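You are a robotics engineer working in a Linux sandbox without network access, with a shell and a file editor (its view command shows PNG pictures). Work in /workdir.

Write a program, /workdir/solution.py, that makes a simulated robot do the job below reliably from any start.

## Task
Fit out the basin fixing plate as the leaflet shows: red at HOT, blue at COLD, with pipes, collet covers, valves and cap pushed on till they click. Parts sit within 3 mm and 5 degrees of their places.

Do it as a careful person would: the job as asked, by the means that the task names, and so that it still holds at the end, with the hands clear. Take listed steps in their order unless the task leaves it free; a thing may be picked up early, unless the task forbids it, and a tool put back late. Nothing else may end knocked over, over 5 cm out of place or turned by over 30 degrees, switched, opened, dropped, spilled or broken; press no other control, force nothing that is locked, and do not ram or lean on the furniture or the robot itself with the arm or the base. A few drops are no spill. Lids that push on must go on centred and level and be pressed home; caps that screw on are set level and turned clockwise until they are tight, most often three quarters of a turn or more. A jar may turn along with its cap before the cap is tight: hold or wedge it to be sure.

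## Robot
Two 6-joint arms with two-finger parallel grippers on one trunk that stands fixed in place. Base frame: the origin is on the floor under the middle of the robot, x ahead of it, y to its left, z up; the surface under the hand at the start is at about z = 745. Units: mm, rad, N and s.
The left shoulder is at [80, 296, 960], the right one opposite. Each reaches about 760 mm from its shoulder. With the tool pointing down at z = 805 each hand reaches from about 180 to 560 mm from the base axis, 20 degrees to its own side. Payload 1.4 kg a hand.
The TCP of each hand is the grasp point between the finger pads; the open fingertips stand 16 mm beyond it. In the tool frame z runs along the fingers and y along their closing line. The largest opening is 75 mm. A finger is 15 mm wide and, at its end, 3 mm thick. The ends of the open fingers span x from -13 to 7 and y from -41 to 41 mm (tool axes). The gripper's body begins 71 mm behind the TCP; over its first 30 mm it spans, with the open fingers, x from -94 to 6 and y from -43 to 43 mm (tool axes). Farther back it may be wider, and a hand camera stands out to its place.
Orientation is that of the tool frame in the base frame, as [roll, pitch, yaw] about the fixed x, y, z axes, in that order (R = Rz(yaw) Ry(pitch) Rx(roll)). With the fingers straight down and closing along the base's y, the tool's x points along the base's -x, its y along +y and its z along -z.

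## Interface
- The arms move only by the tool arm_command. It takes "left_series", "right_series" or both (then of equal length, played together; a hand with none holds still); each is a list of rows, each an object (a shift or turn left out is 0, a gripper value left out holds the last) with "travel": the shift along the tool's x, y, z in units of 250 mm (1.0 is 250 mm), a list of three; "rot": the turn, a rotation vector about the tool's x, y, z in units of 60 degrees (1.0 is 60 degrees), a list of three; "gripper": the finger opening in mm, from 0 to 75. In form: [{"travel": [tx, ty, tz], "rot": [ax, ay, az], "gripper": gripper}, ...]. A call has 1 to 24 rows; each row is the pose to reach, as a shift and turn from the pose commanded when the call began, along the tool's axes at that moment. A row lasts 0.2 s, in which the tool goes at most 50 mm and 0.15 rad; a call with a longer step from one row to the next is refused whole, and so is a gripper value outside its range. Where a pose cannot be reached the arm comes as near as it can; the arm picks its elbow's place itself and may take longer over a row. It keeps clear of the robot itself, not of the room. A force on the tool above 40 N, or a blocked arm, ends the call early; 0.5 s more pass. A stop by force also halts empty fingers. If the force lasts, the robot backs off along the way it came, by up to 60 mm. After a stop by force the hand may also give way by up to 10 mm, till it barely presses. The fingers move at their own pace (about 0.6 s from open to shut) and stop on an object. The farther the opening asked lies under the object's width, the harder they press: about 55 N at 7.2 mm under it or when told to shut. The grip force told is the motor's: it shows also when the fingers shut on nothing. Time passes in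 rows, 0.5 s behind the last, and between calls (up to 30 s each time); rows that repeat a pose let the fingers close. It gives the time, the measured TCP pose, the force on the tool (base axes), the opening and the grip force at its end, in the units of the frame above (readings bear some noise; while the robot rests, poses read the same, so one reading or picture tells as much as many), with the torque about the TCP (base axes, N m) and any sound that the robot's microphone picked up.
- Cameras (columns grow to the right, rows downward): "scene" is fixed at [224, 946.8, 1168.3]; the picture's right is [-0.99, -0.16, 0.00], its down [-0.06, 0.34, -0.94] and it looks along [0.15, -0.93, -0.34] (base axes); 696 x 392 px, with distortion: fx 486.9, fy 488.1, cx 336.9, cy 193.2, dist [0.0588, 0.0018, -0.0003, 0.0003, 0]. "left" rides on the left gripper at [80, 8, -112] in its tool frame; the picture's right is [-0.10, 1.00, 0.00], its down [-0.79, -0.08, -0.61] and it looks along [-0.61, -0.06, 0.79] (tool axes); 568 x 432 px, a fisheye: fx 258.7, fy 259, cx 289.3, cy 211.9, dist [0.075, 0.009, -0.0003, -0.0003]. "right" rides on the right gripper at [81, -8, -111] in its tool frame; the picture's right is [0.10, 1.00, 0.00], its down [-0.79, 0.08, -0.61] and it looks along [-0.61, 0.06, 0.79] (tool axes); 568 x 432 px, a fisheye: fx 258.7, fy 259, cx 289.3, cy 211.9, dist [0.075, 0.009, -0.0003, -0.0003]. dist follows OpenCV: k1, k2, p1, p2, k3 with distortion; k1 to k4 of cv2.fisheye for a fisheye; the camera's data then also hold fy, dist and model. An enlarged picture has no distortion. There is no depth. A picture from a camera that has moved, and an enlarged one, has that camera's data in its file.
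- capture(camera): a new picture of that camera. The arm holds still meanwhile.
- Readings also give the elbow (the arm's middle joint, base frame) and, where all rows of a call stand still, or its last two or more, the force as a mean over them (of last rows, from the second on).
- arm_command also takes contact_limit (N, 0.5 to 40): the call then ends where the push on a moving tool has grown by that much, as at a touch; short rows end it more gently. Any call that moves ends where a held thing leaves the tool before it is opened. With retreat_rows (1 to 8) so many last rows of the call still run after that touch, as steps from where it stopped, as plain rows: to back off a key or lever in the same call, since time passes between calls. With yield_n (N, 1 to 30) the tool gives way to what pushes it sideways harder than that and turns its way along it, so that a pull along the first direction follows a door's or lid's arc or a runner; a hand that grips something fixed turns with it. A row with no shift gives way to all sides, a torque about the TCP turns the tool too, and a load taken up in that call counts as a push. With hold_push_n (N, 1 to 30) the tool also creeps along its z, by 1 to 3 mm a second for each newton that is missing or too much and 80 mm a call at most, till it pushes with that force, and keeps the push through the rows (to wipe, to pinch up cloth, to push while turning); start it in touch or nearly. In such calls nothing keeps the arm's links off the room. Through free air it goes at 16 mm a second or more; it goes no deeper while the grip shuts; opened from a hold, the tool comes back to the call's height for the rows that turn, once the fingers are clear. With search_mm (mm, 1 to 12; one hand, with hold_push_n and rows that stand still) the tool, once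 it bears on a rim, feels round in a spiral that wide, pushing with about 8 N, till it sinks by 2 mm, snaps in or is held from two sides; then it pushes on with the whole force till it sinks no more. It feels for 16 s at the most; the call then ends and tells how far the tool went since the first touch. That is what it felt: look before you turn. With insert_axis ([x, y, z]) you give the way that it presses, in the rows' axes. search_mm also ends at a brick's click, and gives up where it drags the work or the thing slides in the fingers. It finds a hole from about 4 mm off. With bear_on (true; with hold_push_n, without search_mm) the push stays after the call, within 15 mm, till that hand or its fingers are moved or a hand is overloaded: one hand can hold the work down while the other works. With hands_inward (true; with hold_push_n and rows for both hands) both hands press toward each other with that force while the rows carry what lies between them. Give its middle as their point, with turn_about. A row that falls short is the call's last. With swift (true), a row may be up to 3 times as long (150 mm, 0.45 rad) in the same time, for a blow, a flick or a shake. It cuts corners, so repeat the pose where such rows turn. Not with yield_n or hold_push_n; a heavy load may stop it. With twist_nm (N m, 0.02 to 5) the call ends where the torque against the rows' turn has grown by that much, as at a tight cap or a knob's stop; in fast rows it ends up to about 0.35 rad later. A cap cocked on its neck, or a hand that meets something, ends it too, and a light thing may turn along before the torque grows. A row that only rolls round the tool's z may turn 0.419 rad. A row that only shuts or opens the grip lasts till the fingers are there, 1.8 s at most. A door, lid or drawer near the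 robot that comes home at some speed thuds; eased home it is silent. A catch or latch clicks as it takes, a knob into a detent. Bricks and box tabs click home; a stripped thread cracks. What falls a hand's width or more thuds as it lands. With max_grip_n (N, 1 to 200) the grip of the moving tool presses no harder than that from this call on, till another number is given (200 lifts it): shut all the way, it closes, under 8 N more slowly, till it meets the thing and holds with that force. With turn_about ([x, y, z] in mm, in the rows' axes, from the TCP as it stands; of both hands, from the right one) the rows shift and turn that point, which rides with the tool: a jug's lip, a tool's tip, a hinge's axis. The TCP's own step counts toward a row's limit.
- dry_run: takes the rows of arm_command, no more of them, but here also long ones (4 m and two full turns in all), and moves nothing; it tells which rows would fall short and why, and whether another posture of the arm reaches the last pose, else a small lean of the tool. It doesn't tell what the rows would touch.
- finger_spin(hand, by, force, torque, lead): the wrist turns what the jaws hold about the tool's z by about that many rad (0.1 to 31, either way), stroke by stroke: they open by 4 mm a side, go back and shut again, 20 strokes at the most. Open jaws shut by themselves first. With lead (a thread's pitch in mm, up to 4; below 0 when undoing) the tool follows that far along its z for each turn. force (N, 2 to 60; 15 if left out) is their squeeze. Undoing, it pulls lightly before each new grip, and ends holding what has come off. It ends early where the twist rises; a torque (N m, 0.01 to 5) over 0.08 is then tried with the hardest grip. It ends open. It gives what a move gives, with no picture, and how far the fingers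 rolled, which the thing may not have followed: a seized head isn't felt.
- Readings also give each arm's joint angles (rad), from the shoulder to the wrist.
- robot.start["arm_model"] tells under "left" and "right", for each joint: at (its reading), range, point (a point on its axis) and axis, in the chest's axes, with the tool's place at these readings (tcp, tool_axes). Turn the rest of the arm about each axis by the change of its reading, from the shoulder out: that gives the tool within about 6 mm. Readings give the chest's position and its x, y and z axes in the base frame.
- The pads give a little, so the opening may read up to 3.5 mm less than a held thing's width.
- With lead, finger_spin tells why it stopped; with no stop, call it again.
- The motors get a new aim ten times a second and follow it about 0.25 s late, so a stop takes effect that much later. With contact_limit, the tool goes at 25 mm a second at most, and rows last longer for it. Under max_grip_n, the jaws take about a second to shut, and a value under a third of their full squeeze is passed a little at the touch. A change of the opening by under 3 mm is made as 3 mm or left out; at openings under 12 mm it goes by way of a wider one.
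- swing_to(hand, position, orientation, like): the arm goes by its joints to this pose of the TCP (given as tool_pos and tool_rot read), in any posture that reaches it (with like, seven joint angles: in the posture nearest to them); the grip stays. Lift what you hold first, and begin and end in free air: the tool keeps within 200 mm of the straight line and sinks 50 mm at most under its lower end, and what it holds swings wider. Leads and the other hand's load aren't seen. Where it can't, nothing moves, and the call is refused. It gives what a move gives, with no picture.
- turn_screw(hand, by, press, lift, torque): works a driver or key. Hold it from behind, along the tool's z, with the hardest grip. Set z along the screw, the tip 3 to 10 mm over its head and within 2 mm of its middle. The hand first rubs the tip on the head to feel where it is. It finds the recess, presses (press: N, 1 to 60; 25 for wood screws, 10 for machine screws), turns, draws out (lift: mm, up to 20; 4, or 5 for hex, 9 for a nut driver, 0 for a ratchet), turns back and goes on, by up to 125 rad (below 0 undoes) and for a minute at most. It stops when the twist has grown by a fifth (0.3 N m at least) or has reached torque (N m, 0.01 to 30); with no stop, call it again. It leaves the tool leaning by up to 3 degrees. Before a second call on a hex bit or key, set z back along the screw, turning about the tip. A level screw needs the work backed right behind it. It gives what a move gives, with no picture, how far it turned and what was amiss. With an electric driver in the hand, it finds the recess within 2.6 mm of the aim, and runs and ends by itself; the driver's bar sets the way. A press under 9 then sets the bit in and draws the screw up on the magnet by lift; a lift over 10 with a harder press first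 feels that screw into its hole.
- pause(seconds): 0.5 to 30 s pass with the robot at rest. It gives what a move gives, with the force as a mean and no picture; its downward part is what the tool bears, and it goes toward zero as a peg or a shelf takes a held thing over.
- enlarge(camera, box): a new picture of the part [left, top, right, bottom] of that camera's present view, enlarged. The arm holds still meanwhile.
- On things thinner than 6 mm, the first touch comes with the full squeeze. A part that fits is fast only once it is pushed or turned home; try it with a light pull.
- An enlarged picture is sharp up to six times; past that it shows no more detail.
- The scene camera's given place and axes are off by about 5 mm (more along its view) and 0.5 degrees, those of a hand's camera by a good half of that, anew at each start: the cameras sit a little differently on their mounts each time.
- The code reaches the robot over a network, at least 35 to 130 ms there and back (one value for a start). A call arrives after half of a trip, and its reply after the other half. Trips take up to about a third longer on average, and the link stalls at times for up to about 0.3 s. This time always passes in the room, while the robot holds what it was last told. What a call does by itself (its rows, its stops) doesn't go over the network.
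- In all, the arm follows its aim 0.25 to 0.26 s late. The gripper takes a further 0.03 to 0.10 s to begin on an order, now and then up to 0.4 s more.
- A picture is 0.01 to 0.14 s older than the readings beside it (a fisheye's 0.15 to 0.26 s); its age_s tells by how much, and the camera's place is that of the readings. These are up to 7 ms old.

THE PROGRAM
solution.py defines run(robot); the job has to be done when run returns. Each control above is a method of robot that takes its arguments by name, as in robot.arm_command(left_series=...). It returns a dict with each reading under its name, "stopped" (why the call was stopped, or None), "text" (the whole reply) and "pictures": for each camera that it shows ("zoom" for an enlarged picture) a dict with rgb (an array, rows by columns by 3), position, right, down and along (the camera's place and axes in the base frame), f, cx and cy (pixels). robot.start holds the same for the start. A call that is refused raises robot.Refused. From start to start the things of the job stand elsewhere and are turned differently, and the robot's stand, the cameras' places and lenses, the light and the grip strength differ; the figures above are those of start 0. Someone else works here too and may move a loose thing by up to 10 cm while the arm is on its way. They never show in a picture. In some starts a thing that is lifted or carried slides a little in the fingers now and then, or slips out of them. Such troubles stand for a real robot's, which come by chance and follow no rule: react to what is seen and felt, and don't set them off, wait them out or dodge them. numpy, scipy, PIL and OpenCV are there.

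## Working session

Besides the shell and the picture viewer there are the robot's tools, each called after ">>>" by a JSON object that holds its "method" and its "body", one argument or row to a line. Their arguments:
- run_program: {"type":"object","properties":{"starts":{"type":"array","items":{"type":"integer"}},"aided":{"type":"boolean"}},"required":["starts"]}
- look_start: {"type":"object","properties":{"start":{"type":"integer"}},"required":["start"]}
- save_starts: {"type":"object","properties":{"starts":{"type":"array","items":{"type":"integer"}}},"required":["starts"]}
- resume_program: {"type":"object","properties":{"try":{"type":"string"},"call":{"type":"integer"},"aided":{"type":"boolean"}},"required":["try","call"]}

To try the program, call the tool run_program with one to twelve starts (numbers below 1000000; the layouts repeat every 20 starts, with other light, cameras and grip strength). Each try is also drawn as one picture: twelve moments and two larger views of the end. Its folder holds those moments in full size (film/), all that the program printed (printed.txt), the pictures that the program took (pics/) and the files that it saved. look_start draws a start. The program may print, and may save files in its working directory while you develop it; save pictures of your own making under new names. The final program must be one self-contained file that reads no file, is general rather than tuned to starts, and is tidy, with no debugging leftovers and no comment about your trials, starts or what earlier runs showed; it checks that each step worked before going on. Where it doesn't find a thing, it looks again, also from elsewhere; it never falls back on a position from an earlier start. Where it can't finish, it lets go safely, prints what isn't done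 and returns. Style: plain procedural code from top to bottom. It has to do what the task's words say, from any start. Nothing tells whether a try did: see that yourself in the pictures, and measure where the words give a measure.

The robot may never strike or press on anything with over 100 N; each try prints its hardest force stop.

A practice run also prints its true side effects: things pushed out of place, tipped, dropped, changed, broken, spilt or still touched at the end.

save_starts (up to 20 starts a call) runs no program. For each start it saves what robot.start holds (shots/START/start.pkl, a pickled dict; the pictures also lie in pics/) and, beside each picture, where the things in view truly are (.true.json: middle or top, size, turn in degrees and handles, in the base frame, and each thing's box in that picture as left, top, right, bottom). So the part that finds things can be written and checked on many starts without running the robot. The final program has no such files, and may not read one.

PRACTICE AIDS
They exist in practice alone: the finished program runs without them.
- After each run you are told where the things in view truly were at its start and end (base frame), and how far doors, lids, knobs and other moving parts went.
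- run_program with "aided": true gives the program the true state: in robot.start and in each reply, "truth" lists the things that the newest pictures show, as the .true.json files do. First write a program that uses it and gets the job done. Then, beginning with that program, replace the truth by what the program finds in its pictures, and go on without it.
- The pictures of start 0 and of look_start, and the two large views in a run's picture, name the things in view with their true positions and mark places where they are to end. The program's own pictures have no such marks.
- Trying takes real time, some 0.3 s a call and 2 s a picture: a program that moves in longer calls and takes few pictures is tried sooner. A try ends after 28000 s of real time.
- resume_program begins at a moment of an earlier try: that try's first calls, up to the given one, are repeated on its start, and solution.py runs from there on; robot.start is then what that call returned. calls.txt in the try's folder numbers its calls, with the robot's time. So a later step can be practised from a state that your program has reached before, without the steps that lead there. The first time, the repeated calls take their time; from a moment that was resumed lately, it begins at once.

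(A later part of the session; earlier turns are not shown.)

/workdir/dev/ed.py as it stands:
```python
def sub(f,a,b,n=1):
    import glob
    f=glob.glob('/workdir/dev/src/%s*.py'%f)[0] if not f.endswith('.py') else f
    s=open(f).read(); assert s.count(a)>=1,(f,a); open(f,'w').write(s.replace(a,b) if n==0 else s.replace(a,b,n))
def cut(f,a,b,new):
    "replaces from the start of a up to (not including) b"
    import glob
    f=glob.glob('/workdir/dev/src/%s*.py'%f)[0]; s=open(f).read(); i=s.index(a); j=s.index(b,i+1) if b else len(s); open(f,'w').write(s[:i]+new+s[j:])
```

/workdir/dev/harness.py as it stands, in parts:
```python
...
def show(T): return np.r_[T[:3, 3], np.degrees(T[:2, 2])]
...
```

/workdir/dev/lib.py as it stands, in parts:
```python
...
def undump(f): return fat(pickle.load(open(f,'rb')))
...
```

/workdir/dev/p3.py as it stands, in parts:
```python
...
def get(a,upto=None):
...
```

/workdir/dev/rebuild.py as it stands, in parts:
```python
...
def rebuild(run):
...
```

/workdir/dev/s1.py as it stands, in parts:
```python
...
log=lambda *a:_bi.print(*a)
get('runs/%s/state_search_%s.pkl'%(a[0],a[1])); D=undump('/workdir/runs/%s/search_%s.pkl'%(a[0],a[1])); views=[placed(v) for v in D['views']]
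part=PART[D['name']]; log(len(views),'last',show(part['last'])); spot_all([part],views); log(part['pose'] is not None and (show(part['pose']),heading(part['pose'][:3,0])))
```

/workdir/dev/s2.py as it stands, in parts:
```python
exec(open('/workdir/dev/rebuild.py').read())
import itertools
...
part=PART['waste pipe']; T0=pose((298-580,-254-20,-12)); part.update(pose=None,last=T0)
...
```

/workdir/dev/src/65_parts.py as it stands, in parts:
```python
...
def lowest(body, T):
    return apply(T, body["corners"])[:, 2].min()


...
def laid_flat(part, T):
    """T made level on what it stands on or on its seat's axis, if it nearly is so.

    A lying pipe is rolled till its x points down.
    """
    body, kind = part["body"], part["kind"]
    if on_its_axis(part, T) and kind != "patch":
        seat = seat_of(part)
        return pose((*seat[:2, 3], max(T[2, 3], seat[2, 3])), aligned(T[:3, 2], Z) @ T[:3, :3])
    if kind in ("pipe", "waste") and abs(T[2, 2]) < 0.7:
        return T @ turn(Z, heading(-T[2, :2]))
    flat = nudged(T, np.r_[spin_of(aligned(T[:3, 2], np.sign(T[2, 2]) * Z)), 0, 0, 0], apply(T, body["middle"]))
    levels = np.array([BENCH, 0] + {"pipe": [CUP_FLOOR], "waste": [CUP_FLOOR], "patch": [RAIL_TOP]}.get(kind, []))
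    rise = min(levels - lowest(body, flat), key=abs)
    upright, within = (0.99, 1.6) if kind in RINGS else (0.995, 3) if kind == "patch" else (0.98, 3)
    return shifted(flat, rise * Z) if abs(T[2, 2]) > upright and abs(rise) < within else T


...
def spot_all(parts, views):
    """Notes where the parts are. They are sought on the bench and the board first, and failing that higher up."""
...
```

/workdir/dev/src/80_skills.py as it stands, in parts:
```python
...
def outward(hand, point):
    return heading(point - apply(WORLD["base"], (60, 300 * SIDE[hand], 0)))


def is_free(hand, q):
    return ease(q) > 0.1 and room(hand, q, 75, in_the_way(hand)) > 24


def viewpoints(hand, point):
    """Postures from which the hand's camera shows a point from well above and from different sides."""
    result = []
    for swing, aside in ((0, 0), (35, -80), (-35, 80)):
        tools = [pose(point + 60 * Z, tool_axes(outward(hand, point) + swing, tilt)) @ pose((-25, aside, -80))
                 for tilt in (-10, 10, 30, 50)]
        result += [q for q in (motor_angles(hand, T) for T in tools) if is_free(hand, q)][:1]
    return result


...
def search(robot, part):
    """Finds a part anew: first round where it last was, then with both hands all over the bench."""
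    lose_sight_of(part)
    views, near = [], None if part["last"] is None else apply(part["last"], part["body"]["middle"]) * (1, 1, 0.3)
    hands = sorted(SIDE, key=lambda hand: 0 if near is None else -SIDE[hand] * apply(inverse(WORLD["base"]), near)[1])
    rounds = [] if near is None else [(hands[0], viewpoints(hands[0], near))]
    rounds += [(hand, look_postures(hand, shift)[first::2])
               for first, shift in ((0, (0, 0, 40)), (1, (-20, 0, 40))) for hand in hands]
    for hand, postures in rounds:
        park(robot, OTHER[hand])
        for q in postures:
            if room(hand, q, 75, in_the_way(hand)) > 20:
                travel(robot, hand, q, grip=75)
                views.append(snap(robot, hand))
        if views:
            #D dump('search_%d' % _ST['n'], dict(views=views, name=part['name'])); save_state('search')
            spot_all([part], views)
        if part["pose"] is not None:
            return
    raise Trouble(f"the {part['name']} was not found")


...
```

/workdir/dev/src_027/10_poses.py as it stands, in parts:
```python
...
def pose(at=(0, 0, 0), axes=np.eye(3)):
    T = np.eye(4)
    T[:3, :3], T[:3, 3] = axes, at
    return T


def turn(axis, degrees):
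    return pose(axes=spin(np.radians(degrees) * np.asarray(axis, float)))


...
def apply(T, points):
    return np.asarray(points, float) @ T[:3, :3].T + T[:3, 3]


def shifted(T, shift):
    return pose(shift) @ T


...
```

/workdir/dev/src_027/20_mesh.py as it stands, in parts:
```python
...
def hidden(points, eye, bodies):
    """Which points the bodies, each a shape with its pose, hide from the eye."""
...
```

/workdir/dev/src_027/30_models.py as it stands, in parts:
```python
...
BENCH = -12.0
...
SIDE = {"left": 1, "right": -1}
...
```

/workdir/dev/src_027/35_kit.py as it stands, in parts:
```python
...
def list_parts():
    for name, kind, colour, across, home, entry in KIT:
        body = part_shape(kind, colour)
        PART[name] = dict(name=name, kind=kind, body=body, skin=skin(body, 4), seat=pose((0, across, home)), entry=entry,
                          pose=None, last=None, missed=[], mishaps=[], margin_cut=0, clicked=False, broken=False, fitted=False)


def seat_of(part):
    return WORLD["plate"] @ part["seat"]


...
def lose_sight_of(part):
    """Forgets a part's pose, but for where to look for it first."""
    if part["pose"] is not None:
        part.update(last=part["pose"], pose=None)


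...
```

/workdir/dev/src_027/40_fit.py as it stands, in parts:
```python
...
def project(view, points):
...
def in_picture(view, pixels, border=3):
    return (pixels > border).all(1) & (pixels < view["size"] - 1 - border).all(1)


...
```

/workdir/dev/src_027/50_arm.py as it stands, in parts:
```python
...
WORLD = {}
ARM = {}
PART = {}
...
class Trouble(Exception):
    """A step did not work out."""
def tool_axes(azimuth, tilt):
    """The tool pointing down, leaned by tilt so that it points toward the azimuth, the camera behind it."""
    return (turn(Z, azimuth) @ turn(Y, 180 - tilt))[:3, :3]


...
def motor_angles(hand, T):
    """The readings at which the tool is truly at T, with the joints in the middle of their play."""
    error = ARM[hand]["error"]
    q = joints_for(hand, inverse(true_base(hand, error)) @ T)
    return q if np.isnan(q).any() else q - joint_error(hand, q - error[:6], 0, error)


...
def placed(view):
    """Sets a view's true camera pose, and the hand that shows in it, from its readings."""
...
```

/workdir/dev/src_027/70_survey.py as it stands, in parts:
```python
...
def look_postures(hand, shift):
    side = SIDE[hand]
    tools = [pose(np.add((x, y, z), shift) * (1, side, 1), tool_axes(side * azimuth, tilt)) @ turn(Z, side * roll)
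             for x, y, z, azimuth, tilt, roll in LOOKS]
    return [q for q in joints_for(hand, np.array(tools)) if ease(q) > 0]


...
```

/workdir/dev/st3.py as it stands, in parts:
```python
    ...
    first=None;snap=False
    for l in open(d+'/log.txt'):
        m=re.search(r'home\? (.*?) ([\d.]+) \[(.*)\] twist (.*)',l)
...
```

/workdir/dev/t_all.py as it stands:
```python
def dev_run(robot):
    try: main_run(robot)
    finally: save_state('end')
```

```bash
cd /workdir; cat > /tmp/e4.py <<'EOF'
exec(open('/workdir/dev/ed.py').read())
sub('80','''    """Finds a part anew: first round where it last was, then with both hands all over the bench."""
    lose_sight_of(part)
''','''    """Finds a part anew: first round where it last was, then with both hands all over the bench.

    After each search in vain, the next one looks from other places.
    """
    lose_sight_of(part)
    aside = 30 * turn(Z, 137 * part["sought"])[:3, 0] * bool(part["sought"])
''')
sub('80','viewpoints(hands[0], near))]','viewpoints(hands[0], near + 2 * aside))]')
sub('80','look_postures(hand, shift)[first::2]','look_postures(hand, shift + aside)[first::2]')
sub('80','''    raise Trouble(f"the {part['name']} was not found")''','''    part["sought"] += 1
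    raise Trouble(f"the {part['name']} was not found")''')
sub('35','''pose=None, last=None, missed=[], mishaps=[], margin_cut=0, clicked=False, broken=False, fitted=False)''','''pose=None, last=None, sought=0, missed=[], mishaps=[], margin_cut=0,
                          clicked=False, broken=False, fitted=False)''')
EOF
python3 /tmp/e4.py; python3 dev/s2.py 2>&1 | grep -v variants | cut -c1-200 | tail -14
cat > dev/s5.py <<'EOF'
# regression of saved searches: python3 dev/s5.py k n
exec(open('/workdir/dev/rebuild.py').read())
import time
P=_bi.print; LL=[]
log=lambda *a:LL.append(a)
for f in sorted(glob.glob('/workdir/runs/02[56]*/search_*.pkl'))[int(A[0])::int(A[1])]:
    n=f.split('_')[-1][:-4]; get(f[9:].replace('search_','state_search_')); D=undump(f); views=[placed(v) for v in D['views']]; part=PART[D['name']]
    t=time.time(); spot_all([part],views); t=time.time()-t
    L=open(os.path.dirname(f)+'/log.txt').read().split('\n'); i=next(k for k,l in enumerate(L) if l.startswith('[%s '%n) and ' found ' in l)
    c=next((l for l in L[i:] if 'confirm' in l or 'PRINT' in l),'')
    P(f[18:-4],D['name'],len(views),'old',L[i].split()[-1],'new %.2f'%LL[-1][-1],part['pose'] is not None and show(part['pose']),'%.0fs'%t,'| then',c[:6],c.split(D['name'])[-1][:52],flush=True)
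EOF
(python3 dev/s5.py 0 2 > /tmp/a0.txt 2>&1 &); timeout 500 python3 dev/s5.py 1 2 > /tmp/a1.txt 2>&1; sleep 15; cat /tmp/a0.txt /tmp/a1.txt | sort
```

```text
spot waste pipe [(0.55, 0.86, [-284, -275, 26], 1), (0.2, 0.85, [131, -17, 17], 96), (0.17, 0.85, [130, -20, 16], 87), (0.14, 0.71, [-182, -37, 5], 95), (0.14, 1.0, [-260, -248, 30], 9)] [0.63, 0.24]
  found waste pipe 0.5404505571152464
3 [-282.2 -275.8  -16.9   -1.3    0.8]
likeness 0.09879334 footing True
fit [-283.1 -275.4  -16.2   -0.6    0.4] 0.6339329995484041 (np.float64(0.5100511650037496), np.float64(11.32530484278144)) [np.float64(0.51), np.float64(0.49), np.float64(0.53)]
spot waste pipe [(0.59, 1.0, [-283, -275, 30], 2), (0.17, 0.69, [-154, 243, 19], 95)] [0.6, 0.27]
  found waste pipe 0.5965989730558651
8 [-283.3 -275.   -12.     0.    -0. ]
likeness 0.18790512 footing True
fit [-282.2 -275.6  -12.9   -1.4    0.8] 0.5885560308443608 (np.float64(0.7654378467449289), np.float64(465.2444494166586)) [np.float64(0.54), np.float64(0.49), np.float64(0.53), np.float64(0.99), np.
{'left': [0.058109283447265625, 0.06369209289550781], 'right': [0.07339715957641602, 0.08017492294311523]}
start106/search_222 waste pipe 5 old 0.63 new 0.61 [-240.6   -9.7    2.9   40.8   40.2] 3s | then [224 5  0.65 0.98 [-241.4   -9.3    3.2   40.4   40.7] move
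start108/search_425 red valve 3 old 0.52 new 0.48 [-139.3  271.4   12.8   11.7  -55.6] 4s | then [427 1  0.6 0.83 [-137.2  271.3   12.8   11.4  -55.8] moved
start62/search_157 blue collet cover 5 old 0.72 new 0.71 [-246.1  192.8  -12.    -0.     0. ] 2s | then [162 4  0.7 0.94 [-246.2  193.8  -12.    -0.1   -0.2] moved
start69/search_159 blue collet cover 5 old 0.63 new 0.62 [-196.8   43.1  -12.     0.    -0. ] 2s | then [164 4  0.71 0.91 [-196.6   43.3  -11.9   -0.3   -0.2] move
start70/search_400 red valve 3 old 0.5 new 0.47 [-124.6  301.3   27.   -52.8    2.7] 4s | then [402 9  0.6 0.77 [-123.2  302.3   29.5  -52.4    2.2] moved
start73/search_179 blue collet cover 3 old 0.71 new 0.70 [-315.8   44.    -9.5   -0.2   10.1] 2s | then [181 4  0.71 0.8 [-313.7   41.3  -11.6    0.4    1. ] moved
start76/search_130 red collet cover 5 old 0.53 new 0.62 [-196.2 -177.8  -12.     0.    -0. ] 2s | then [134 3  0.73 0.66 [-195.7 -178.9  -11.9   -0.4    0.4] move
start76/search_428 red valve 3 old 0.52 new 0.48 [-204.7   82.5    0.9  -50.2   27.3] 4s | then [430 1  0.59 0.68 [-203.6   82.5    1.5  -49.9   27.6] move
start76/search_449 red valve 3 old 0.53 new 0.52 [-186.8  -64.6    1.6  -39.6   41.2] 5s | then [451 1  0.59 0.76 [-185.5  -65.6    0.9  -38.8   41.8] move
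start78/search_191 waste pipe 3 old 0.71 new 0.69 [ -45.  -256.8   16.1   44.6  -35.9] 3s | then [193 5  0.69 0.95 [ -44.6 -257.3   15.9   44.5  -36. ] move
start79/search_342 cold rose 3 old 0.59 new 0.58 [-60.4 279.4   0.    0.    0. ] 2s | then [344 8  0.71 0.64 [-58.1 279.8   0.3  -0.5   0.1] moved [2.
start79/search_475 blue valve 3 old 0.36 new 0.35 [-238.1 -327.3    1.7   53.6   18.3] 7s | then [477 1  0.6 0.91 [-238.9 -321.     0.7   55.2   12.8] moved
start86/search_208 waste pipe 5 old 0.67 new 0.66 [-308.1    4.1    3.3   27.5   50.2] 2s | then [210 5  0.66 0.97 [-308.1    5.3    3.8   27.6   50.2] move
start86/search_320 hot rose 3 old 0.63 new 0.62 [-80.1 245.9   0.    0.   -0. ] 2s | then [323 8  0.74 0.63 [-79.  245.8   0.1  -0.2   0.2] moved [1.
start88/search_373 collar 3 old 0.64 new 0.63 [  16.1 -358.6    0.     0.    -0. ] 2s | then [375 9  0.52 0.35 [  17.2 -357.8    0.1   -0.3    0. ] move
start88/search_394 collar 3 old 0.66 new 0.66 [  16.2 -358.1    0.    -0.     0. ] 2s | then [396 1  0.42 0.35 [  16.1 -357.4   -0.2   -0.4    0.2] move
start88/search_418 collar 3 old 0.61 new 0.61 [  17.  -374.3    0.    -0.     0. ] 2s | then [420 1  0.35 0.48 [  16.7 -373.4    1.5    2.6   -1.3] move
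start88/search_450 collar 3 old 0.4 new 0.57 [-235.6  -58.5  -12.    -0.     0. ] 1s | then [450 1 .
start88/search_462 collar 5 old 0.55 new 0.54 [-234.8  -59.7  -12.     0.    -0. ] 3s | then [464 1  0.66 0.57 [-233.6  -60.3  -11.8   -0.2    0.4] move
start88/search_639 cap 3 old 0.7 new 0.70 [-200.8  116.3   -9.5   -3.2    6. ] 1s | then [641 1  0.7 0.7 [-197.9  117.   -11.7   -0.4    0.3] moved 
start90/search_395 red valve 3 old 0.46 new 0.45 [-124.1  301.2   26.5  -53.1    3. ] 4s | then [397 9  0.6 0.74 [-123.2  302.7   28.8  -52.4    2.3] moved
start90/search_487 blue valve 3 old 0.53 new 0.50 [ -10.4 -347.2   12.8  -43.5  -36.5] 4s | then [490 1  0.58 0.88 [ -12.  -347.    12.8  -42.8  -37.5] move
start94/search_169 blue collet cover 5 old 0.53 new 0.52 [-321.8  140.    -4.9   26.8   -4.4] 2s | then [174 4  0.52 0.37 [-335.   151.7   -6.1  -13.7   17.9] move
start94/search_185 blue collet cover 2 old 0.7 new 0.70 [-325.5  141.8  -12.    -0.     0. ] 1s | then [187 5  0.72 0.71 [-323.8  141.9  -11.9    0.     0.2] move
start94/search_422 collar 1 old 0.57 new 0.56 [-240.8  -66.9  -12.    -0.     0. ] 1s | then [424 1  0.68 0.51 [-240.   -66.4  -11.8   -0.3    0.3] move
```

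```bash
cd /workdir; cat > /tmp/e5.py <<'EOF'
exec(open('/workdir/dev/ed.py').read())
sub('65','''    return shifted(flat, rise * Z) if abs(T[2, 2]) > upright and abs(rise) < within else T''',
'''    resting = abs(rise) < within or lowest(body, flat) < BENCH
    return shifted(flat, rise * Z) if abs(T[2, 2]) > upright and resting else T''')
EOF
python3 /tmp/e5.py; cat > dev/s6.py <<'EOF'
exec(open('/workdir/dev/rebuild.py').read())
P=_bi.print
def vp(hand,point,ways,tilts):
    result=[]
    for swing,aside in ways:
        tools = [pose(point + 60 * Z, tool_axes(outward(hand, point) + swing, tilt)) @ pose((-25, aside, -80)) for tilt in tilts]
        result += [q for q in (motor_angles(hand, T) for T in tools) if is_free(hand, q)][:1]
    return result
for f in ('runs/026_start94/state_search_422.pkl','runs/026_start79/state_search_475.pkl'):
    get(f)
    for h in SIDE: ARM[h]['q']=ARM[h]['parked']
    for x in range(700,220,-50):
        row=[]
        for ways in (((0,0),(45,0),(-45,0)),((0,0),(35,-80),(-35,80)),((0,0),(35,80),(-35,-80))):
            r=''
            for y in range(-450,451,75):
                p=apply(WORLD['base'],(x,y,755)); h='left' if y>0 else 'right'; Q=vp(h,p,ways,(-10,10,30,50)); n=0
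                for q in Q:
                    v=placed(dict(ARM[h]['lens'],camera=h,q=q,lean=0,opening=75)); pts=p+np.array([(0,0,0),(20,0,0),(-20,0,0),(0,20,0),(0,-20,0)])
                    n+=bool((in_picture(v,project(v,pts),20)&~hidden(pts,v['T'][:3,3],v['hand'])).all())
                r+='%d%d '%(len(Q),n)
            row.append(r)
        P(x,' | '.join(row))
    P([len(viewpoints(h,apply(seat_of(p),p['body']['middle']))) for p in PART.values() for h in SIDE])
EOF
python3 dev/s6.py
```

```text
700 11 11 11 11 11 11 00 00 11 11 11 11 11  | 11 11 11 11 11 11 00 00 11 11 11 11 11  | 33 33 33 33 33 33 22 11 22 33 33 33 33 
650 33 33 33 33 33 33 11 33 33 22 22 33 33  | 11 33 33 33 11 11 11 11 11 22 22 22 11  | 33 33 33 33 33 33 22 22 22 22 33 33 33 
600 33 33 33 33 33 33 11 11 11 33 33 33 33  | 33 33 33 33 33 33 00 33 33 33 22 33 33  | 33 33 33 33 33 33 11 22 22 33 33 33 33 
550 33 33 33 33 33 33 11 00 11 33 33 33 33  | 33 33 33 33 33 22 11 00 11 33 33 33 33  | 33 33 33 33 33 33 11 00 11 33 33 33 33 
500 33 33 33 33 33 33 33 22 33 33 33 33 33  | 33 33 33 33 33 33 33 22 33 33 33 33 33  | 33 33 33 33 33 33 33 33 33 33 33 33 33 
450 33 33 33 33 33 33 33 33 33 33 33 33 33  | 33 33 33 33 33 33 33 22 33 33 33 33 33  | 33 33 33 33 33 33 33 33 33 33 33 33 33 
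400 33 33 33 33 33 33 33 33 33 33 33 33 33  | 33 33 33 33 33 33 33 22 33 33 33 33 33  | 33 33 33 33 33 33 33 33 33 33 33 33 33 
350 33 33 33 33 33 33 33 33 33 33 33 33 33  | 33 33 33 33 33 33 33 33 33 33 33 33 33  | 33 33 33 33 33 33 33 33 33 33 33 33 33 
300 33 33 33 33 33 33 33 33 33 33 33 33 33  | 33 33 33 33 33 33 33 33 33 33 33 33 33  | 33 33 33 33 33 22 22 22 33 33 33 33 33 
250 33 33 33 33 33 33 33 33 33 33 33 33 33  | 33 33 33 33 33 33 33 33 33 33 33 33 33  | 22 22 33 22 22 22 22 22 22 22 33 22 22 
[3, 1, 3, 3, 3, 1, 3, 3, 3, 1, 3, 1, 3, 1, 3, 3, 3, 1, 3, 1, 1, 1, 3, 1]
700 11 11 11 11 11 11 11 11 00 00 11 11 11  | 11 11 11 11 11 11 11 11 00 00 11 11 11  | 33 33 33 33 33 33 22 11 00 00 22 33 33 
650 33 33 33 33 33 33 11 00 00 00 22 22 33  | 11 33 33 33 11 11 11 00 00 11 22 22 11  | 33 33 33 33 33 33 33 00 00 00 22 33 33 
600 33 33 33 33 33 33 22 00 00 00 33 33 33  | 33 33 33 33 33 22 11 00 00 11 22 22 33  | 33 33 33 33 33 33 33 11 00 11 33 33 33 
550 33 33 33 33 33 33 33 22 11 22 33 33 33  | 33 33 33 33 33 33 33 22 11 22 22 33 33  | 33 33 33 33 33 33 33 33 22 33 33 33 33 
500 33 33 33 33 33 33 33 33 33 33 33 33 33  | 33 33 33 33 33 33 33 22 33 33 22 33 33  | 33 33 33 33 33 33 33 33 33 33 33 33 33 
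450 33 33 33 33 33 33 33 33 33 33 33 33 33  | 33 33 33 33 33 33 33 22 33 33 33 33 33  | 33 33 33 33 33 33 33 33 33 33 33 33 33 
400 33 33 33 33 33 33 33 33 33 33 33 33 33  | 33 33 33 33 33 33 33 33 33 33 33 33 33  | 33 33 33 33 33 33 33 33 33 33 33 33 33 
350 33 33 33 33 33 33 33 33 33 33 33 33 33  | 33 33 33 33 33 33 33 33 33 33 33 33 33  | 33 33 33 33 33 33 33 33 33 33 33 33 33 
300 33 33 33 33 33 33 33 33 33 33 33 33 33  | 33 33 33 33 33 33 33 33 33 33 33 33 33  | 33 33 33 33 33 22 22 22 33 33 33 33 33 
250 33 33 33 33 33 33 33 33 33 33 33 33 33  | 33 33 33 33 33 33 33 33 33 33 33 33 33  | 22 22 33 22 22 22 22 22 22 22 33 22 22 
[3, 0, 1, 1, 3, 0, 2, 1, 2, 1, 2, 1, 3, 0, 1, 1, 3, 1, 3, 0, 1, 1, 2, 0]
```

```bash
cd /workdir; sed -i 's/((0, 0), (35, -80), (-35, 80))/((0, 0), (35, 80), (-35, -80))/' dev/src/80_skills.py
timeout 560 python3 dev/mock.py 0 "drop:hot rose" "move:collar" 2>&1 | tail -1;  grep -n "PRINT\|MOCK" /tmp/mock/log_0.txt | head; python3 dev/build.py dev/t_all.py
```

```text
0 done [] calls 402 227s
413:[198 417s] PRINT Trying again: the hot rose slipped out of the fingers.
842:[402 829s] PRINT 0 done [] calls 402 227s
2325 lines
```

>>> {"method": "run_program", "body": {
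  "starts": [104,100,101,102,105,107,110,114,117,124,126,128]
}}

```text
start 104: the program ran to its end; ended at 1350 s after 499 calls; force stops 0; side effects: none; picture: runs/029_start104/film.png
truly, at the start (base frame, mm): chrome pipe rose middle [504.0, 352.0, 763.0], turned -163.0 degrees; chrome pipe rose middle [327.0, 28.0, 751.0], turned 166.0 degrees; moisture board patch middle [640.0, 310.0, 779.0], turned -90.0 degrees; waste pipe collar middle [449.0, -181.0, 762.0], turned 122.0 degrees; hot tail pipe middle [530.0, 210.0, 807.0], turned -90.0 degrees; hot collet cover middle [474.0, -298.0, 762.0], turned 141.0 degrees; hot stop valve middle [420.0, 263.0, 769.0], turned -134.0 degrees; cold tail pipe middle [645.0, -170.0, 807.0], turned -90.0 degrees; cold collet cover middle [336.0, 113.0, 750.0], turned 170.0 degrees; cold stop valve middle [534.0, -315.0, 788.0], turned -90.0 degrees; waste tail pipe middle [670.0, -281.0, 773.0], turned -80.0 degrees; waste test cap middle [615.0, -351.0, 767.0], turned -50.0 degrees; basin tails board middle [560.0, 20.0, 762.0], turned -90.0 degrees; basin fixing plate middle [580.0, 20.0, 798.0], turned -90.0 degrees
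truly, at the end (base frame, mm): chrome pipe rose middle [481.0, 281.0, 763.0], turned -163.0 degrees; chrome pipe rose middle [327.0, 28.0, 751.0], turned 166.0 degrees; moisture board patch middle [617.0, 239.0, 779.0], turned -90.0 degrees; waste pipe collar middle [427.0, -253.0, 762.0], turned 122.0 degrees; hot tail pipe middle [559.0, 18.0, 833.0], turned -102.0 degrees; hot collet cover middle [586.0, 96.0, 762.0], turned -34.0 degrees; hot stop valve middle [381.0, 210.0, 763.0], turned -176.0 degrees; cold tail pipe middle [559.0, -122.0, 833.0], turned -80.0 degrees; cold collet cover middle [336.0, 113.0, 750.0], turned 170.0 degrees; cold stop valve middle [513.0, -386.0, 788.0], turned -91.0 degrees; waste tail pipe middle [660.0, -379.0, 773.0], turned -69.0 degrees; waste test cap middle [594.0, -422.0, 767.0], turned -50.0 degrees
Stopped: the red collet cover could not be fitted.
Not fitted: red collet cover, blue collet cover, waste pipe, patch, hot rose, cold rose, collar, red valve, blue valve, cap.

start 100: the program ran to its end; ended at 1270 s after 518 calls; force stops 0; side effects: none; picture: runs/029_start100/film.png
truly, at the start (base frame, mm): chrome pipe rose middle [493.0, 310.0, 763.0], turned -81.0 degrees; chrome pipe rose middle [408.0, 193.0, 763.0], turned -177.0 degrees; moisture board patch middle [590.0, 360.0, 779.0], turned -90.0 degrees; waste pipe collar middle [441.0, -110.0, 762.0], turned 96.0 degrees; hot tail pipe middle [480.0, 260.0, 807.0], turned -90.0 degrees; hot collet cover middle [461.0, -200.0, 762.0], turned -144.0 degrees; hot stop valve middle [347.0, 352.0, 763.0], turned -94.0 degrees; cold tail pipe middle [595.0, -120.0, 807.0], turned -90.0 degrees; cold collet cover middle [298.0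, 201.0, 750.0], turned -66.0 degrees; cold stop valve middle [504.0, -308.0, 771.0], turned -58.0 degrees; waste tail pipe middle [608.0, -161.0, 773.0], turned -116.0 degrees; waste test cap middle [567.0, -249.0, 767.0], turned 144.0 degrees; basin fixing plate middle [530.0, 70.0, 798.0], turned -90.0 degrees; basin tails board middle [510.0, 70.0, 762.0], turned -90.0 degrees
truly, at the end (base frame, mm): chrome pipe rose middle [531.0, 0.0, 839.0], turned -135.0 degrees; chrome pipe rose middle [529.0, 139.0, 839.0], turned -169.0 degrees; moisture board patch middle [529.0, 70.0, 827.0], turned 90.0 degrees; waste pipe collar middle [530.0, 71.0, 839.0], turned 85.0 degrees; hot tail pipe middle [530.0, 140.0, 833.0], turned -96.0 degrees; hot collet cover middle [530.0, 140.0, 812.0], turned -72.0 degrees; hot stop valve middle [524.0, 140.0, 892.0], turned -89.0 degrees; cold tail pipe middle [530.0, 0.0, 833.0], turned -75.0 degrees; cold collet cover middle [530.0, 0.0, 812.0], turned -90.0 degrees; cold stop valve middle [524.0, 0.0, 892.0], turned -89.0 degrees; waste tail pipe middle [530.0, 70.0, 828.0], turned 149.0 degrees; waste test cap middle [530.0, 70.0, 864.0], turned 104.0 degrees
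All parts are fitted.

start 101: the program ran to its end; ended at 1180 s after 498 calls; force stops 0; side effects: none; picture: runs/029_start101/film.png
truly, at the start (base frame, mm): chrome pipe rose middle [512.0, 410.0, 763.0], turned -112.0 degrees; chrome pipe rose middle [305.0, -56.0, 751.0], turned 20.0 degrees; moisture board patch middle [590.0, 360.0, 779.0], turned -90.0 degrees; waste pipe collar middle [504.0, -352.0, 762.0], turned -78.0 degrees; hot tail pipe middle [480.0, 260.0, 807.0], turned -90.0 degrees; hot collet cover middle [286.0, -170.0, 750.0], turned -173.0 degrees; hot stop valve middle [328.0, 361.0, 759.0], turned 82.0 degrees; cold tail pipe middle [595.0, -120.0, 807.0], turned -90.0 degrees; cold collet cover middle [294.0, 114.0, 750.0], turned 73.0 degrees; cold stop valve middle [472.0, -291.0, 771.0], turned -119.0 degrees; waste tail pipe middle [580.0, -195.0, 802.0], turned -90.0 degrees; waste test cap middle [591.0, -318.0, 767.0], turned -85.0 degrees; basin fixing plate middle [530.0, 70.0, 798.0], turned -90.0 degrees; basin tails board middle [510.0, 70.0, 762.0], turned -90.0 degrees
truly, at the end (base frame, mm): chrome pipe rose middle [530.0, 139.0, 839.0], turned -140.0 degrees; chrome pipe rose middle [530.0, 0.0, 839.0], turned -12.0 degrees; moisture board patch middle [530.0, 70.0, 827.0], turned 90.0 degrees; waste pipe collar middle [530.0, 70.0, 839.0], turned -111.0 degrees; hot tail pipe middle [530.0, 140.0, 833.0], turned -85.0 degrees; hot stop valve middle [524.0, 140.0, 892.0], turned -90.0 degrees; cold tail pipe middle [530.0, 0.0, 833.0], turned -81.0 degrees; cold stop valve middle [524.0, 0.0, 892.0], turned -90.0 degrees; waste tail pipe middle [530.0, 70.0, 828.0], turned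 -63.0 degrees; waste test cap middle [530.0, 70.0, 864.0], turned -79.0 degrees
All parts are fitted.

start 102: the program ran to its end; ended at 1192 s after 466 calls; force stops 0; side effects: none; picture: runs/029_start102/film.png
truly, at the start (base frame, mm): chrome pipe rose middle [534.0, 402.0, 763.0], turned 146.0 degrees; chrome pipe rose middle [339.0, 4.0, 751.0], turned 158.0 degrees; moisture board patch middle [640.0, 310.0, 779.0], turned -90.0 degrees; waste pipe collar middle [516.0, -173.0, 762.0], turned -83.0 degrees; hot tail pipe middle [530.0, 210.0, 807.0], turned -90.0 degrees; hot collet cover middle [421.0, -204.0, 762.0], turned -97.0 degrees; hot stop valve middle [392.0, 301.0, 759.0], turned -151.0 degrees; cold tail pipe middle [645.0, -170.0, 807.0], turned -90.0 degrees; cold collet cover middle [321.0, 162.0, 750.0], turned 113.0 degrees; cold stop valve middle [534.0, -315.0, 788.0], turned -90.0 degrees; waste tail pipe middle [630.0, -245.0, 802.0], turned -90.0 degrees; waste test cap middle [602.0, -321.0, 767.0], turned 120.0 degrees; basin tails board middle [560.0, 20.0, 762.0], turned -90.0 degrees; basin fixing plate middle [580.0, 20.0, 798.0], turned -90.0 degrees
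truly, at the end (base frame, mm): chrome pipe rose middle [580.0, 90.0, 839.0], turned 116.0 degrees; chrome pipe rose middle [580.0, -50.0, 839.0], turned 135.0 degrees; moisture board patch middle [580.0, 19.0, 827.0], turned -90.0 degrees; waste pipe collar middle [580.0, 20.0, 839.0], turned -89.0 degrees; hot tail pipe middle [580.0, 90.0, 833.0], turned -101.0 degrees; hot collet cover middle [580.0, 90.0, 812.0], turned -54.0 degrees; hot stop valve middle [574.0, 90.0, 892.0], turned -91.0 degrees; cold tail pipe middle [580.0, -50.0, 833.0], turned -79.0 degrees; cold collet cover middle [580.0, -50.0, 812.0], turned 87.0 degrees; cold stop valve middle [574.0, -50.0, 892.0], turned -89.0 degrees; waste tail pipe middle [580.0, 20.0, 828.0], turned -56.0 degrees; waste test cap middle [580.0, 20.0, 864.0], turned 116.0 degrees
All parts are fitted.

start 105: the program ran to its end; ended at 1292 s after 591 calls; force stops 0; side effects: none; picture: runs/029_start105/film.png
truly, at the start (base frame, mm): chrome pipe rose middle [502.0, 301.0, 763.0], turned 2.0 degrees; chrome pipe rose middle [336.0, 15.0, 751.0], turned 62.0 degrees; moisture board patch middle [640.0, 260.0, 779.0], turned -90.0 degrees; waste pipe collar middle [525.0, -215.0, 762.0], turned -104.0 degrees; hot tail pipe middle [530.0, 160.0, 807.0], turned -90.0 degrees; hot collet cover middle [334.0, -335.0, 750.0], turned -57.0 degrees; hot stop valve middle [391.0, 240.0, 759.0], turned -11.0 degrees; cold tail pipe middle [645.0, -220.0, 807.0], turned -90.0 degrees; cold collet cover middle [414.0, 124.0, 758.0], turned 128.0 degrees; cold stop valve middle [532.0, -480.0, 766.0], turned -91.0 degrees; waste tail pipe middle [630.0, -295.0, 802.0], turned -90.0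 degrees; waste test cap middle [607.0, -367.0, 767.0], turned 100.0 degrees
truly, at the end (base frame, mm): chrome pipe rose middle [579.0, 40.0, 839.0], turned -28.0 degrees; chrome pipe rose middle [580.0, -99.0, 839.0], turned 36.0 degrees; moisture board patch middle [580.0, -30.0, 827.0], turned -90.0 degrees; waste pipe collar middle [579.0, -29.0, 839.0], turned -116.0 degrees; hot tail pipe middle [580.0, 40.0, 833.0], turned -95.0 degrees; hot collet cover middle [580.0, 40.0, 812.0], turned -74.0 degrees; hot stop valve middle [574.0, 40.0, 892.0], turned -89.0 degrees; cold tail pipe middle [580.0, -100.0, 833.0], turned -70.0 degrees; cold collet cover middle [580.0, -100.0, 812.0], turned -7.0 degrees; cold stop valve middle [574.0, -100.0, 892.0], turned -90.0 degrees; waste tail pipe middle [580.0, -30.0, 828.0], turned -62.0 degrees; waste test cap middle [580.0, -30.0, 864.0], turned 114.0 degrees
All parts are fitted.

start 107: the program ran to its end; ended at 1218 s after 515 calls; force stops 0; side effects: none; picture: runs/029_start107/film.png
truly, at the start (base frame, mm): chrome pipe rose middle [455.0, 277.0, 763.0], turned 75.0 degrees; chrome pipe rose middle [324.0, -100.0, 751.0], turned 22.0 degrees; moisture board patch middle [590.0, 310.0, 779.0], turned -90.0 degrees; waste pipe collar middle [507.0, -171.0, 762.0], turned 85.0 degrees; hot tail pipe middle [480.0, 210.0, 807.0], turned -90.0 degrees; hot collet cover middle [389.0, -286.0, 762.0], turned -149.0 degrees; hot stop valve middle [338.0, 330.0, 762.0], turned 85.0 degrees; cold tail pipe middle [595.0, -170.0, 807.0], turned -90.0 degrees; cold collet cover middle [278.0, 158.0, 750.0], turned -97.0 degrees; cold stop valve middle [477.0, -382.0, 771.0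], turned -13.0 degrees; waste tail pipe middle [620.0, -251.0, 773.0], turned 175.0 degrees; waste test cap middle [620.0, -318.0, 767.0], turned -15.0 degrees; basin fixing plate middle [530.0, 20.0, 798.0], turned -90.0 degrees; basin tails board middle [510.0, 20.0, 762.0], turned -90.0 degrees
truly, at the end (base frame, mm): chrome pipe rose middle [530.0, 89.0, 839.0], turned 38.0 degrees; chrome pipe rose middle [530.0, -50.0, 839.0], turned 2.0 degrees; moisture board patch middle [529.0, 20.0, 827.0], turned -90.0 degrees; waste pipe collar middle [530.0, 20.0, 839.0], turned 71.0 degrees; hot tail pipe middle [530.0, 90.0, 833.0], turned -106.0 degrees; hot collet cover middle [530.0, 90.0, 812.0], turned -125.0 degrees; hot stop valve middle [524.0, 90.0, 892.0], turned -91.0 degrees; cold tail pipe middle [530.0, -50.0, 833.0], turned -77.0 degrees; cold collet cover middle [530.0, -50.0, 812.0], turned -142.0 degrees; cold stop valve middle [524.0, -50.0, 892.0], turned -91.0 degrees; waste tail pipe middle [530.0, 20.0, 828.0], turned -90.0 degrees; waste test cap middle [530.0, 20.0, 864.0], turned -9.0 degrees
All parts are fitted.

start 110: the program ran to its end; ended at 1201 s after 519 calls; force stops 0; side effects: none; picture: runs/029_start110/film.png
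truly, at the start (base frame, mm): chrome pipe rose middle [452.0, 322.0, 763.0], turned 114.0 degrees; chrome pipe rose middle [254.0, -28.0, 751.0], turned 138.0 degrees; moisture board patch middle [590.0, 260.0, 779.0], turned -90.0 degrees; waste pipe collar middle [564.0, -342.0, 762.0], turned 176.0 degrees; hot tail pipe middle [480.0, 160.0, 807.0], turned -90.0 degrees; hot collet cover middle [316.0, -255.0, 750.0], turned -138.0 degrees; hot stop valve middle [378.0, 266.0, 770.0], turned -141.0 degrees; cold tail pipe middle [595.0, -220.0, 807.0], turned -90.0 degrees; cold collet cover middle [277.0, 69.0, 750.0], turned -112.0 degrees; cold stop valve middle [510.0, -399.0, 771.0], turned -43.0 degrees; waste tail pipe middle [557.0, -249.0, 773.0], turned -97.0 degrees; waste test cap middle [596.0, -420.0, 767.0], turned -36.0 degrees; basin tails board middle [510.0, -30.0, 762.0], turned -90.0 degrees; basin fixing plate middle [530.0, -30.0, 798.0], turned -90.0 degrees
truly, at the end (base frame, mm): chrome pipe rose middle [529.0, 40.0, 839.0], turned 77.0 degrees; chrome pipe rose middle [529.0, -100.0, 839.0], turned 80.0 degrees; moisture board patch middle [529.0, -30.0, 827.0], turned -90.0 degrees; waste pipe collar middle [530.0, -31.0, 839.0], turned -168.0 degrees; hot stop valve middle [523.0, 39.0, 892.0], turned -90.0 degrees; cold stop valve middle [523.0, -101.0, 892.0], turned -90.0 degrees; waste tail pipe middle [529.0, -31.0, 828.0], turned -165.0 degrees; waste test cap middle [529.0, -31.0, 864.0], turned -32.0 degrees
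All parts are fitted.

start 114: the program ran to its end; ended at 1351 s after 507 calls; force stops 0; side effects: none; picture: runs/029_start114/film.png
truly, at the start (base frame, mm): chrome pipe rose middle [447.0, 411.0, 763.0], turned -168.0 degrees; chrome pipe rose middle [295.0, -74.0, 751.0], turned 62.0 degrees; moisture board patch middle [590.0, 360.0, 779.0], turned -90.0 degrees; waste pipe collar middle [658.0, -244.0, 760.0], turned -25.0 degrees; hot tail pipe middle [480.0, 260.0, 807.0], turned -90.0 degrees; hot collet cover middle [343.0, -170.0, 750.0], turned -136.0 degrees; hot stop valve middle [310.0, 325.0, 759.0], turned -156.0 degrees; cold tail pipe middle [595.0, -120.0, 807.0], turned -90.0 degrees; cold collet cover middle [274.0, 185.0, 750.0], turned -126.0 degrees; cold stop valve middle [485.0, -344.0, 771.0], turned -143.0 degrees; waste tail pipe middle [613.0, -163.0, 773.0], turned 40.0 degrees; waste test cap middle [562.0, -286.0, 767.0], turned -36.0 degrees; basin fixing plate middle [530.0, 70.0, 798.0], turned -90.0 degrees; basin tails board middle [510.0, 70.0, 762.0], turned -90.0 degrees
truly, at the end (base frame, mm): chrome pipe rose middle [530.0, 0.0, 839.0], turned 146.0 degrees; chrome pipe rose middle [530.0, 140.0, 839.0], turned 103.0 degrees; moisture board patch middle [529.0, 69.0, 827.0], turned 90.0 degrees; waste pipe collar middle [529.0, 69.0, 839.0], turned 48.0 degrees; hot stop valve middle [524.0, 140.0, 892.0], turned -90.0 degrees; cold stop valve middle [524.0, 0.0, 892.0], turned -90.0 degrees; waste tail pipe middle [530.0, 70.0, 828.0], turned -29.0 degrees; waste test cap middle [530.0, 70.0, 864.0], turned -34.0 degrees
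All parts are fitted.

start 117: the program ran to its end; ended at 1156 s after 525 calls; force stops 0; side effects: none; picture: runs/029_start117/film.png
truly, at the start (base frame, mm): chrome pipe rose middle [507.0, 312.0, 763.0], turned 140.0 degrees; chrome pipe rose middle [422.0, -110.0, 763.0], turned -81.0 degrees; moisture board patch middle [640.0, 260.0, 779.0], turned -90.0 degrees; waste pipe collar middle [496.0, -233.0, 762.0], turned 0.0 degrees; hot tail pipe middle [530.0, 160.0, 807.0], turned -90.0 degrees; hot collet cover middle [441.0, -303.0, 762.0], turned -4.0 degrees; hot stop valve middle [459.0, 240.0, 788.0], turned -90.0 degrees; cold tail pipe middle [645.0, -220.0, 807.0], turned -90.0 degrees; cold collet cover middle [296.0, 40.0, 750.0], turned -33.0 degrees; cold stop valve middle [534.0, -365.0, 788.0], turned -90.0 degrees; waste tail pipe middle [630.0, -295.0, 802.0], turned -90.0 degrees; waste test cap middle [652.0, -393.0, 767.0], turned -152.0 degrees; basin tails board middle [560.0, -30.0, 762.0], turned -90.0 degrees; basin fixing plate middle [580.0, -30.0, 798.0], turned -90.0 degrees
truly, at the end (base frame, mm): chrome pipe rose middle [580.0, 40.0, 839.0], turned 124.0 degrees; chrome pipe rose middle [580.0, -100.0, 839.0], turned -89.0 degrees; moisture board patch middle [580.0, -30.0, 827.0], turned 90.0 degrees; waste pipe collar middle [580.0, -30.0, 839.0], turned 11.0 degrees; hot tail pipe middle [580.0, 40.0, 833.0], turned -106.0 degrees; hot collet cover middle [580.0, 40.0, 812.0], turned 31.0 degrees; hot stop valve middle [574.0, 40.0, 892.0], turned -91.0 degrees; cold tail pipe middle [580.0, -100.0, 833.0], turned -61.0 degrees; cold collet cover middle [580.0, -100.0, 812.0],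 turned -81.0 degrees; cold stop valve middle [574.0, -100.0, 892.0], turned -89.0 degrees; waste tail pipe middle [580.0, -30.0, 828.0], turned -53.0 degrees; waste test cap middle [580.0, -30.0, 864.0], turned -138.0 degrees
All parts are fitted.

start 124: the program ran to its end; ended at 1112 s after 484 calls; force stops 0; side effects: none; picture: runs/029_start124/film.png
truly, at the start (base frame, mm): chrome pipe rose middle [504.0, 352.0, 763.0], turned -163.0 degrees; chrome pipe rose middle [327.0, 28.0, 751.0], turned 166.0 degrees; moisture board patch middle [640.0, 310.0, 779.0], turned -90.0 degrees; waste pipe collar middle [449.0, -181.0, 762.0], turned 122.0 degrees; hot tail pipe middle [530.0, 210.0, 807.0], turned -90.0 degrees; hot collet cover middle [474.0, -298.0, 762.0], turned 141.0 degrees; hot stop valve middle [420.0, 263.0, 769.0], turned -134.0 degrees; cold tail pipe middle [645.0, -170.0, 807.0], turned -90.0 degrees; cold collet cover middle [336.0, 113.0, 750.0], turned 170.0 degrees; cold stop valve middle [534.0, -315.0, 788.0], turned -90.0 degrees; waste tail pipe middle [670.0, -281.0, 773.0], turned -80.0 degrees; waste test cap middle [615.0, -351.0, 767.0], turned -50.0 degrees
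truly, at the end (base frame, mm): chrome pipe rose middle [580.0, 90.0, 839.0], turned 175.0 degrees; chrome pipe rose middle [580.0, -49.0, 839.0], turned 137.0 degrees; moisture board patch middle [579.0, 19.0, 827.0], turned -90.0 degrees; waste pipe collar middle [581.0, 20.0, 839.0], turned 161.0 degrees; hot tail pipe middle [580.0, 90.0, 833.0], turned -89.0 degrees; hot collet cover middle [580.0, 90.0, 812.0], turned -117.0 degrees; hot stop valve middle [574.0, 90.0, 892.0], turned -91.0 degrees; cold tail pipe middle [580.0, -50.0, 833.0], turned -77.0 degrees; cold collet cover middle [580.0, -50.0, 812.0], turned 126.0 degrees; cold stop valve middle [574.0, -50.0, 892.0], turned -90.0 degrees; waste tail pipe middle [580.0, 20.0, 828.0], turned 130.0 degrees; waste test cap middle [580.0, 20.0, 864.0], turned -48.0 degrees
All parts are fitted.

start 126: the program ran to its end; ended at 1372 s after 522 calls; force stops 0; side effects: none; picture: runs/029_start126/film.png
truly, at the start (base frame, mm): chrome pipe rose middle [524.0, 361.0, 763.0], turned 26.0 degrees; chrome pipe rose middle [447.0, -66.0, 763.0], turned 44.0 degrees; moisture board patch middle [640.0, 310.0, 779.0], turned -90.0 degrees; waste pipe collar middle [549.0, -192.0, 762.0], turned -8.0 degrees; hot tail pipe middle [530.0, 210.0, 807.0], turned -90.0 degrees; hot collet cover middle [458.0, -219.0, 762.0], turned -146.0 degrees; hot stop valve middle [378.0, 249.0, 759.0], turned 169.0 degrees; cold tail pipe middle [645.0, -170.0, 807.0], turned -90.0 degrees; cold collet cover middle [462.0, 174.0, 762.0], turned -93.0 degrees; cold stop valve middle [569.0, -379.0, 771.0], turned -7.0 degrees; waste tail pipe middle [649.0, -213.0, 773.0], turned 60.0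 degrees; waste test cap middle [663.0, -306.0, 767.0], turned -170.0 degrees
truly, at the end (base frame, mm): chrome pipe rose middle [579.0, -50.0, 839.0], turned 1.0 degrees; chrome pipe rose middle [579.0, 90.0, 839.0], turned 79.0 degrees; moisture board patch middle [580.0, 20.0, 827.0], turned -90.0 degrees; waste pipe collar middle [580.0, 21.0, 839.0], turned -2.0 degrees; hot tail pipe middle [579.0, 90.0, 833.0], turned -91.0 degrees; hot collet cover middle [579.0, 90.0, 812.0], turned -75.0 degrees; hot stop valve middle [573.0, 90.0, 892.0], turned -90.0 degrees; cold tail pipe middle [579.0, -50.0, 833.0], turned -73.0 degrees; cold collet cover middle [579.0, -50.0, 812.0], turned -123.0 degrees; cold stop valve middle [573.0, -50.0, 892.0], turned -90.0 degrees; waste tail pipe middle [579.0, 20.0, 828.0], turned 177.0 degrees; waste test cap middle [579.0, 20.0, 864.0], turned -162.0 degrees
All parts are fitted.

start 128: the simulator could not run this start; take another
```

```bash
cd /workdir && python3 dev/sm.py 029 104 && ls runs/029_start104 | head -50 && wc -l dev/src/*
```

```text
-- 104 repi@49: l30t!h | blpi@81: r38t!h  r8> l30t<163 a place is out of reach.>S l30ttt<261 the red collet cover cannot be held upright o>S l30tPPhhhhS<352 no grip was found for the red collet cover.>S l-22>S<369 no grip was found for the red collet cover.>S<377 no grip was found for the red collet cover.>S<382 no grip was found for the red collet cover.>SSSSS<432 the red collet cover was not found.>S<440 no grip was found for the red collet cover.>SS<457 no grip was found for the red collet cover.>S<465 no grip was found for the red collet cover.>S<470 no grip was found for the red collet cover.>SS<489 no grip was found for the red collet cover.>S<497 no grip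 was found for the red collet cover.><499 Stopped: the red collet cover could not be fi><499 Not fitted: red collet cover, blue collet cov> | end 499
calls.txt
confirm_114.pkl
confirm_136.pkl
confirm_185.pkl
confirm_286.pkl
confirm_362.pkl
confirm_51.pkl
confirm_86.pkl
film
film.png
log.txt
pics
printed.txt
search_181.pkl
search_282.pkl
search_352.pkl
search_357.pkl
search_369.pkl
search_377.pkl
search_382.pkl
search_389.pkl
search_399.pkl
search_410.pkl
search_421.pkl
search_432.pkl
search_440.pkl
search_447.pkl
search_457.pkl
search_465.pkl
search_470.pkl
search_479.pkl
search_489.pkl
search_497.pkl
solution.py
state_blue_pipe_81.pkl
state_end_499.pkl
state_over_blue_pipe_93.pkl
state_over_red_collet_cover_144.pkl
state_over_red_collet_cover_196.pkl
state_over_red_collet_cover_295.pkl
state_over_red_pipe_59.pkl
state_red_collet_cover_111.pkl
state_red_collet_cover_130.pkl
state_red_collet_cover_173.pkl
state_red_collet_cover_275.pkl
state_red_collet_cover_345.pkl
state_red_collet_cover_354.pkl
state_red_collet_cover_362.pkl
state_red_collet_cover_370.pkl
state_red_collet_cover_379.pkl
    11 dev/src/00_head.py
    75 dev/src/10_poses.py
   120 dev/src/20_mesh.py
   117 dev/src/30_models.py
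    58 dev/src/35_kit.py
   139 dev/src/40_fit.py
   333 dev/src/50_arm.py
   120 dev/src/55_calibrate.py
   132 dev/src/60_find.py
   212 dev/src/65_parts.py
    60 dev/src/70_survey.py
   345 dev/src/75_plan.py
   405 dev/src/80_skills.py
   132 dev/src/90_job.py
  2259 total
```

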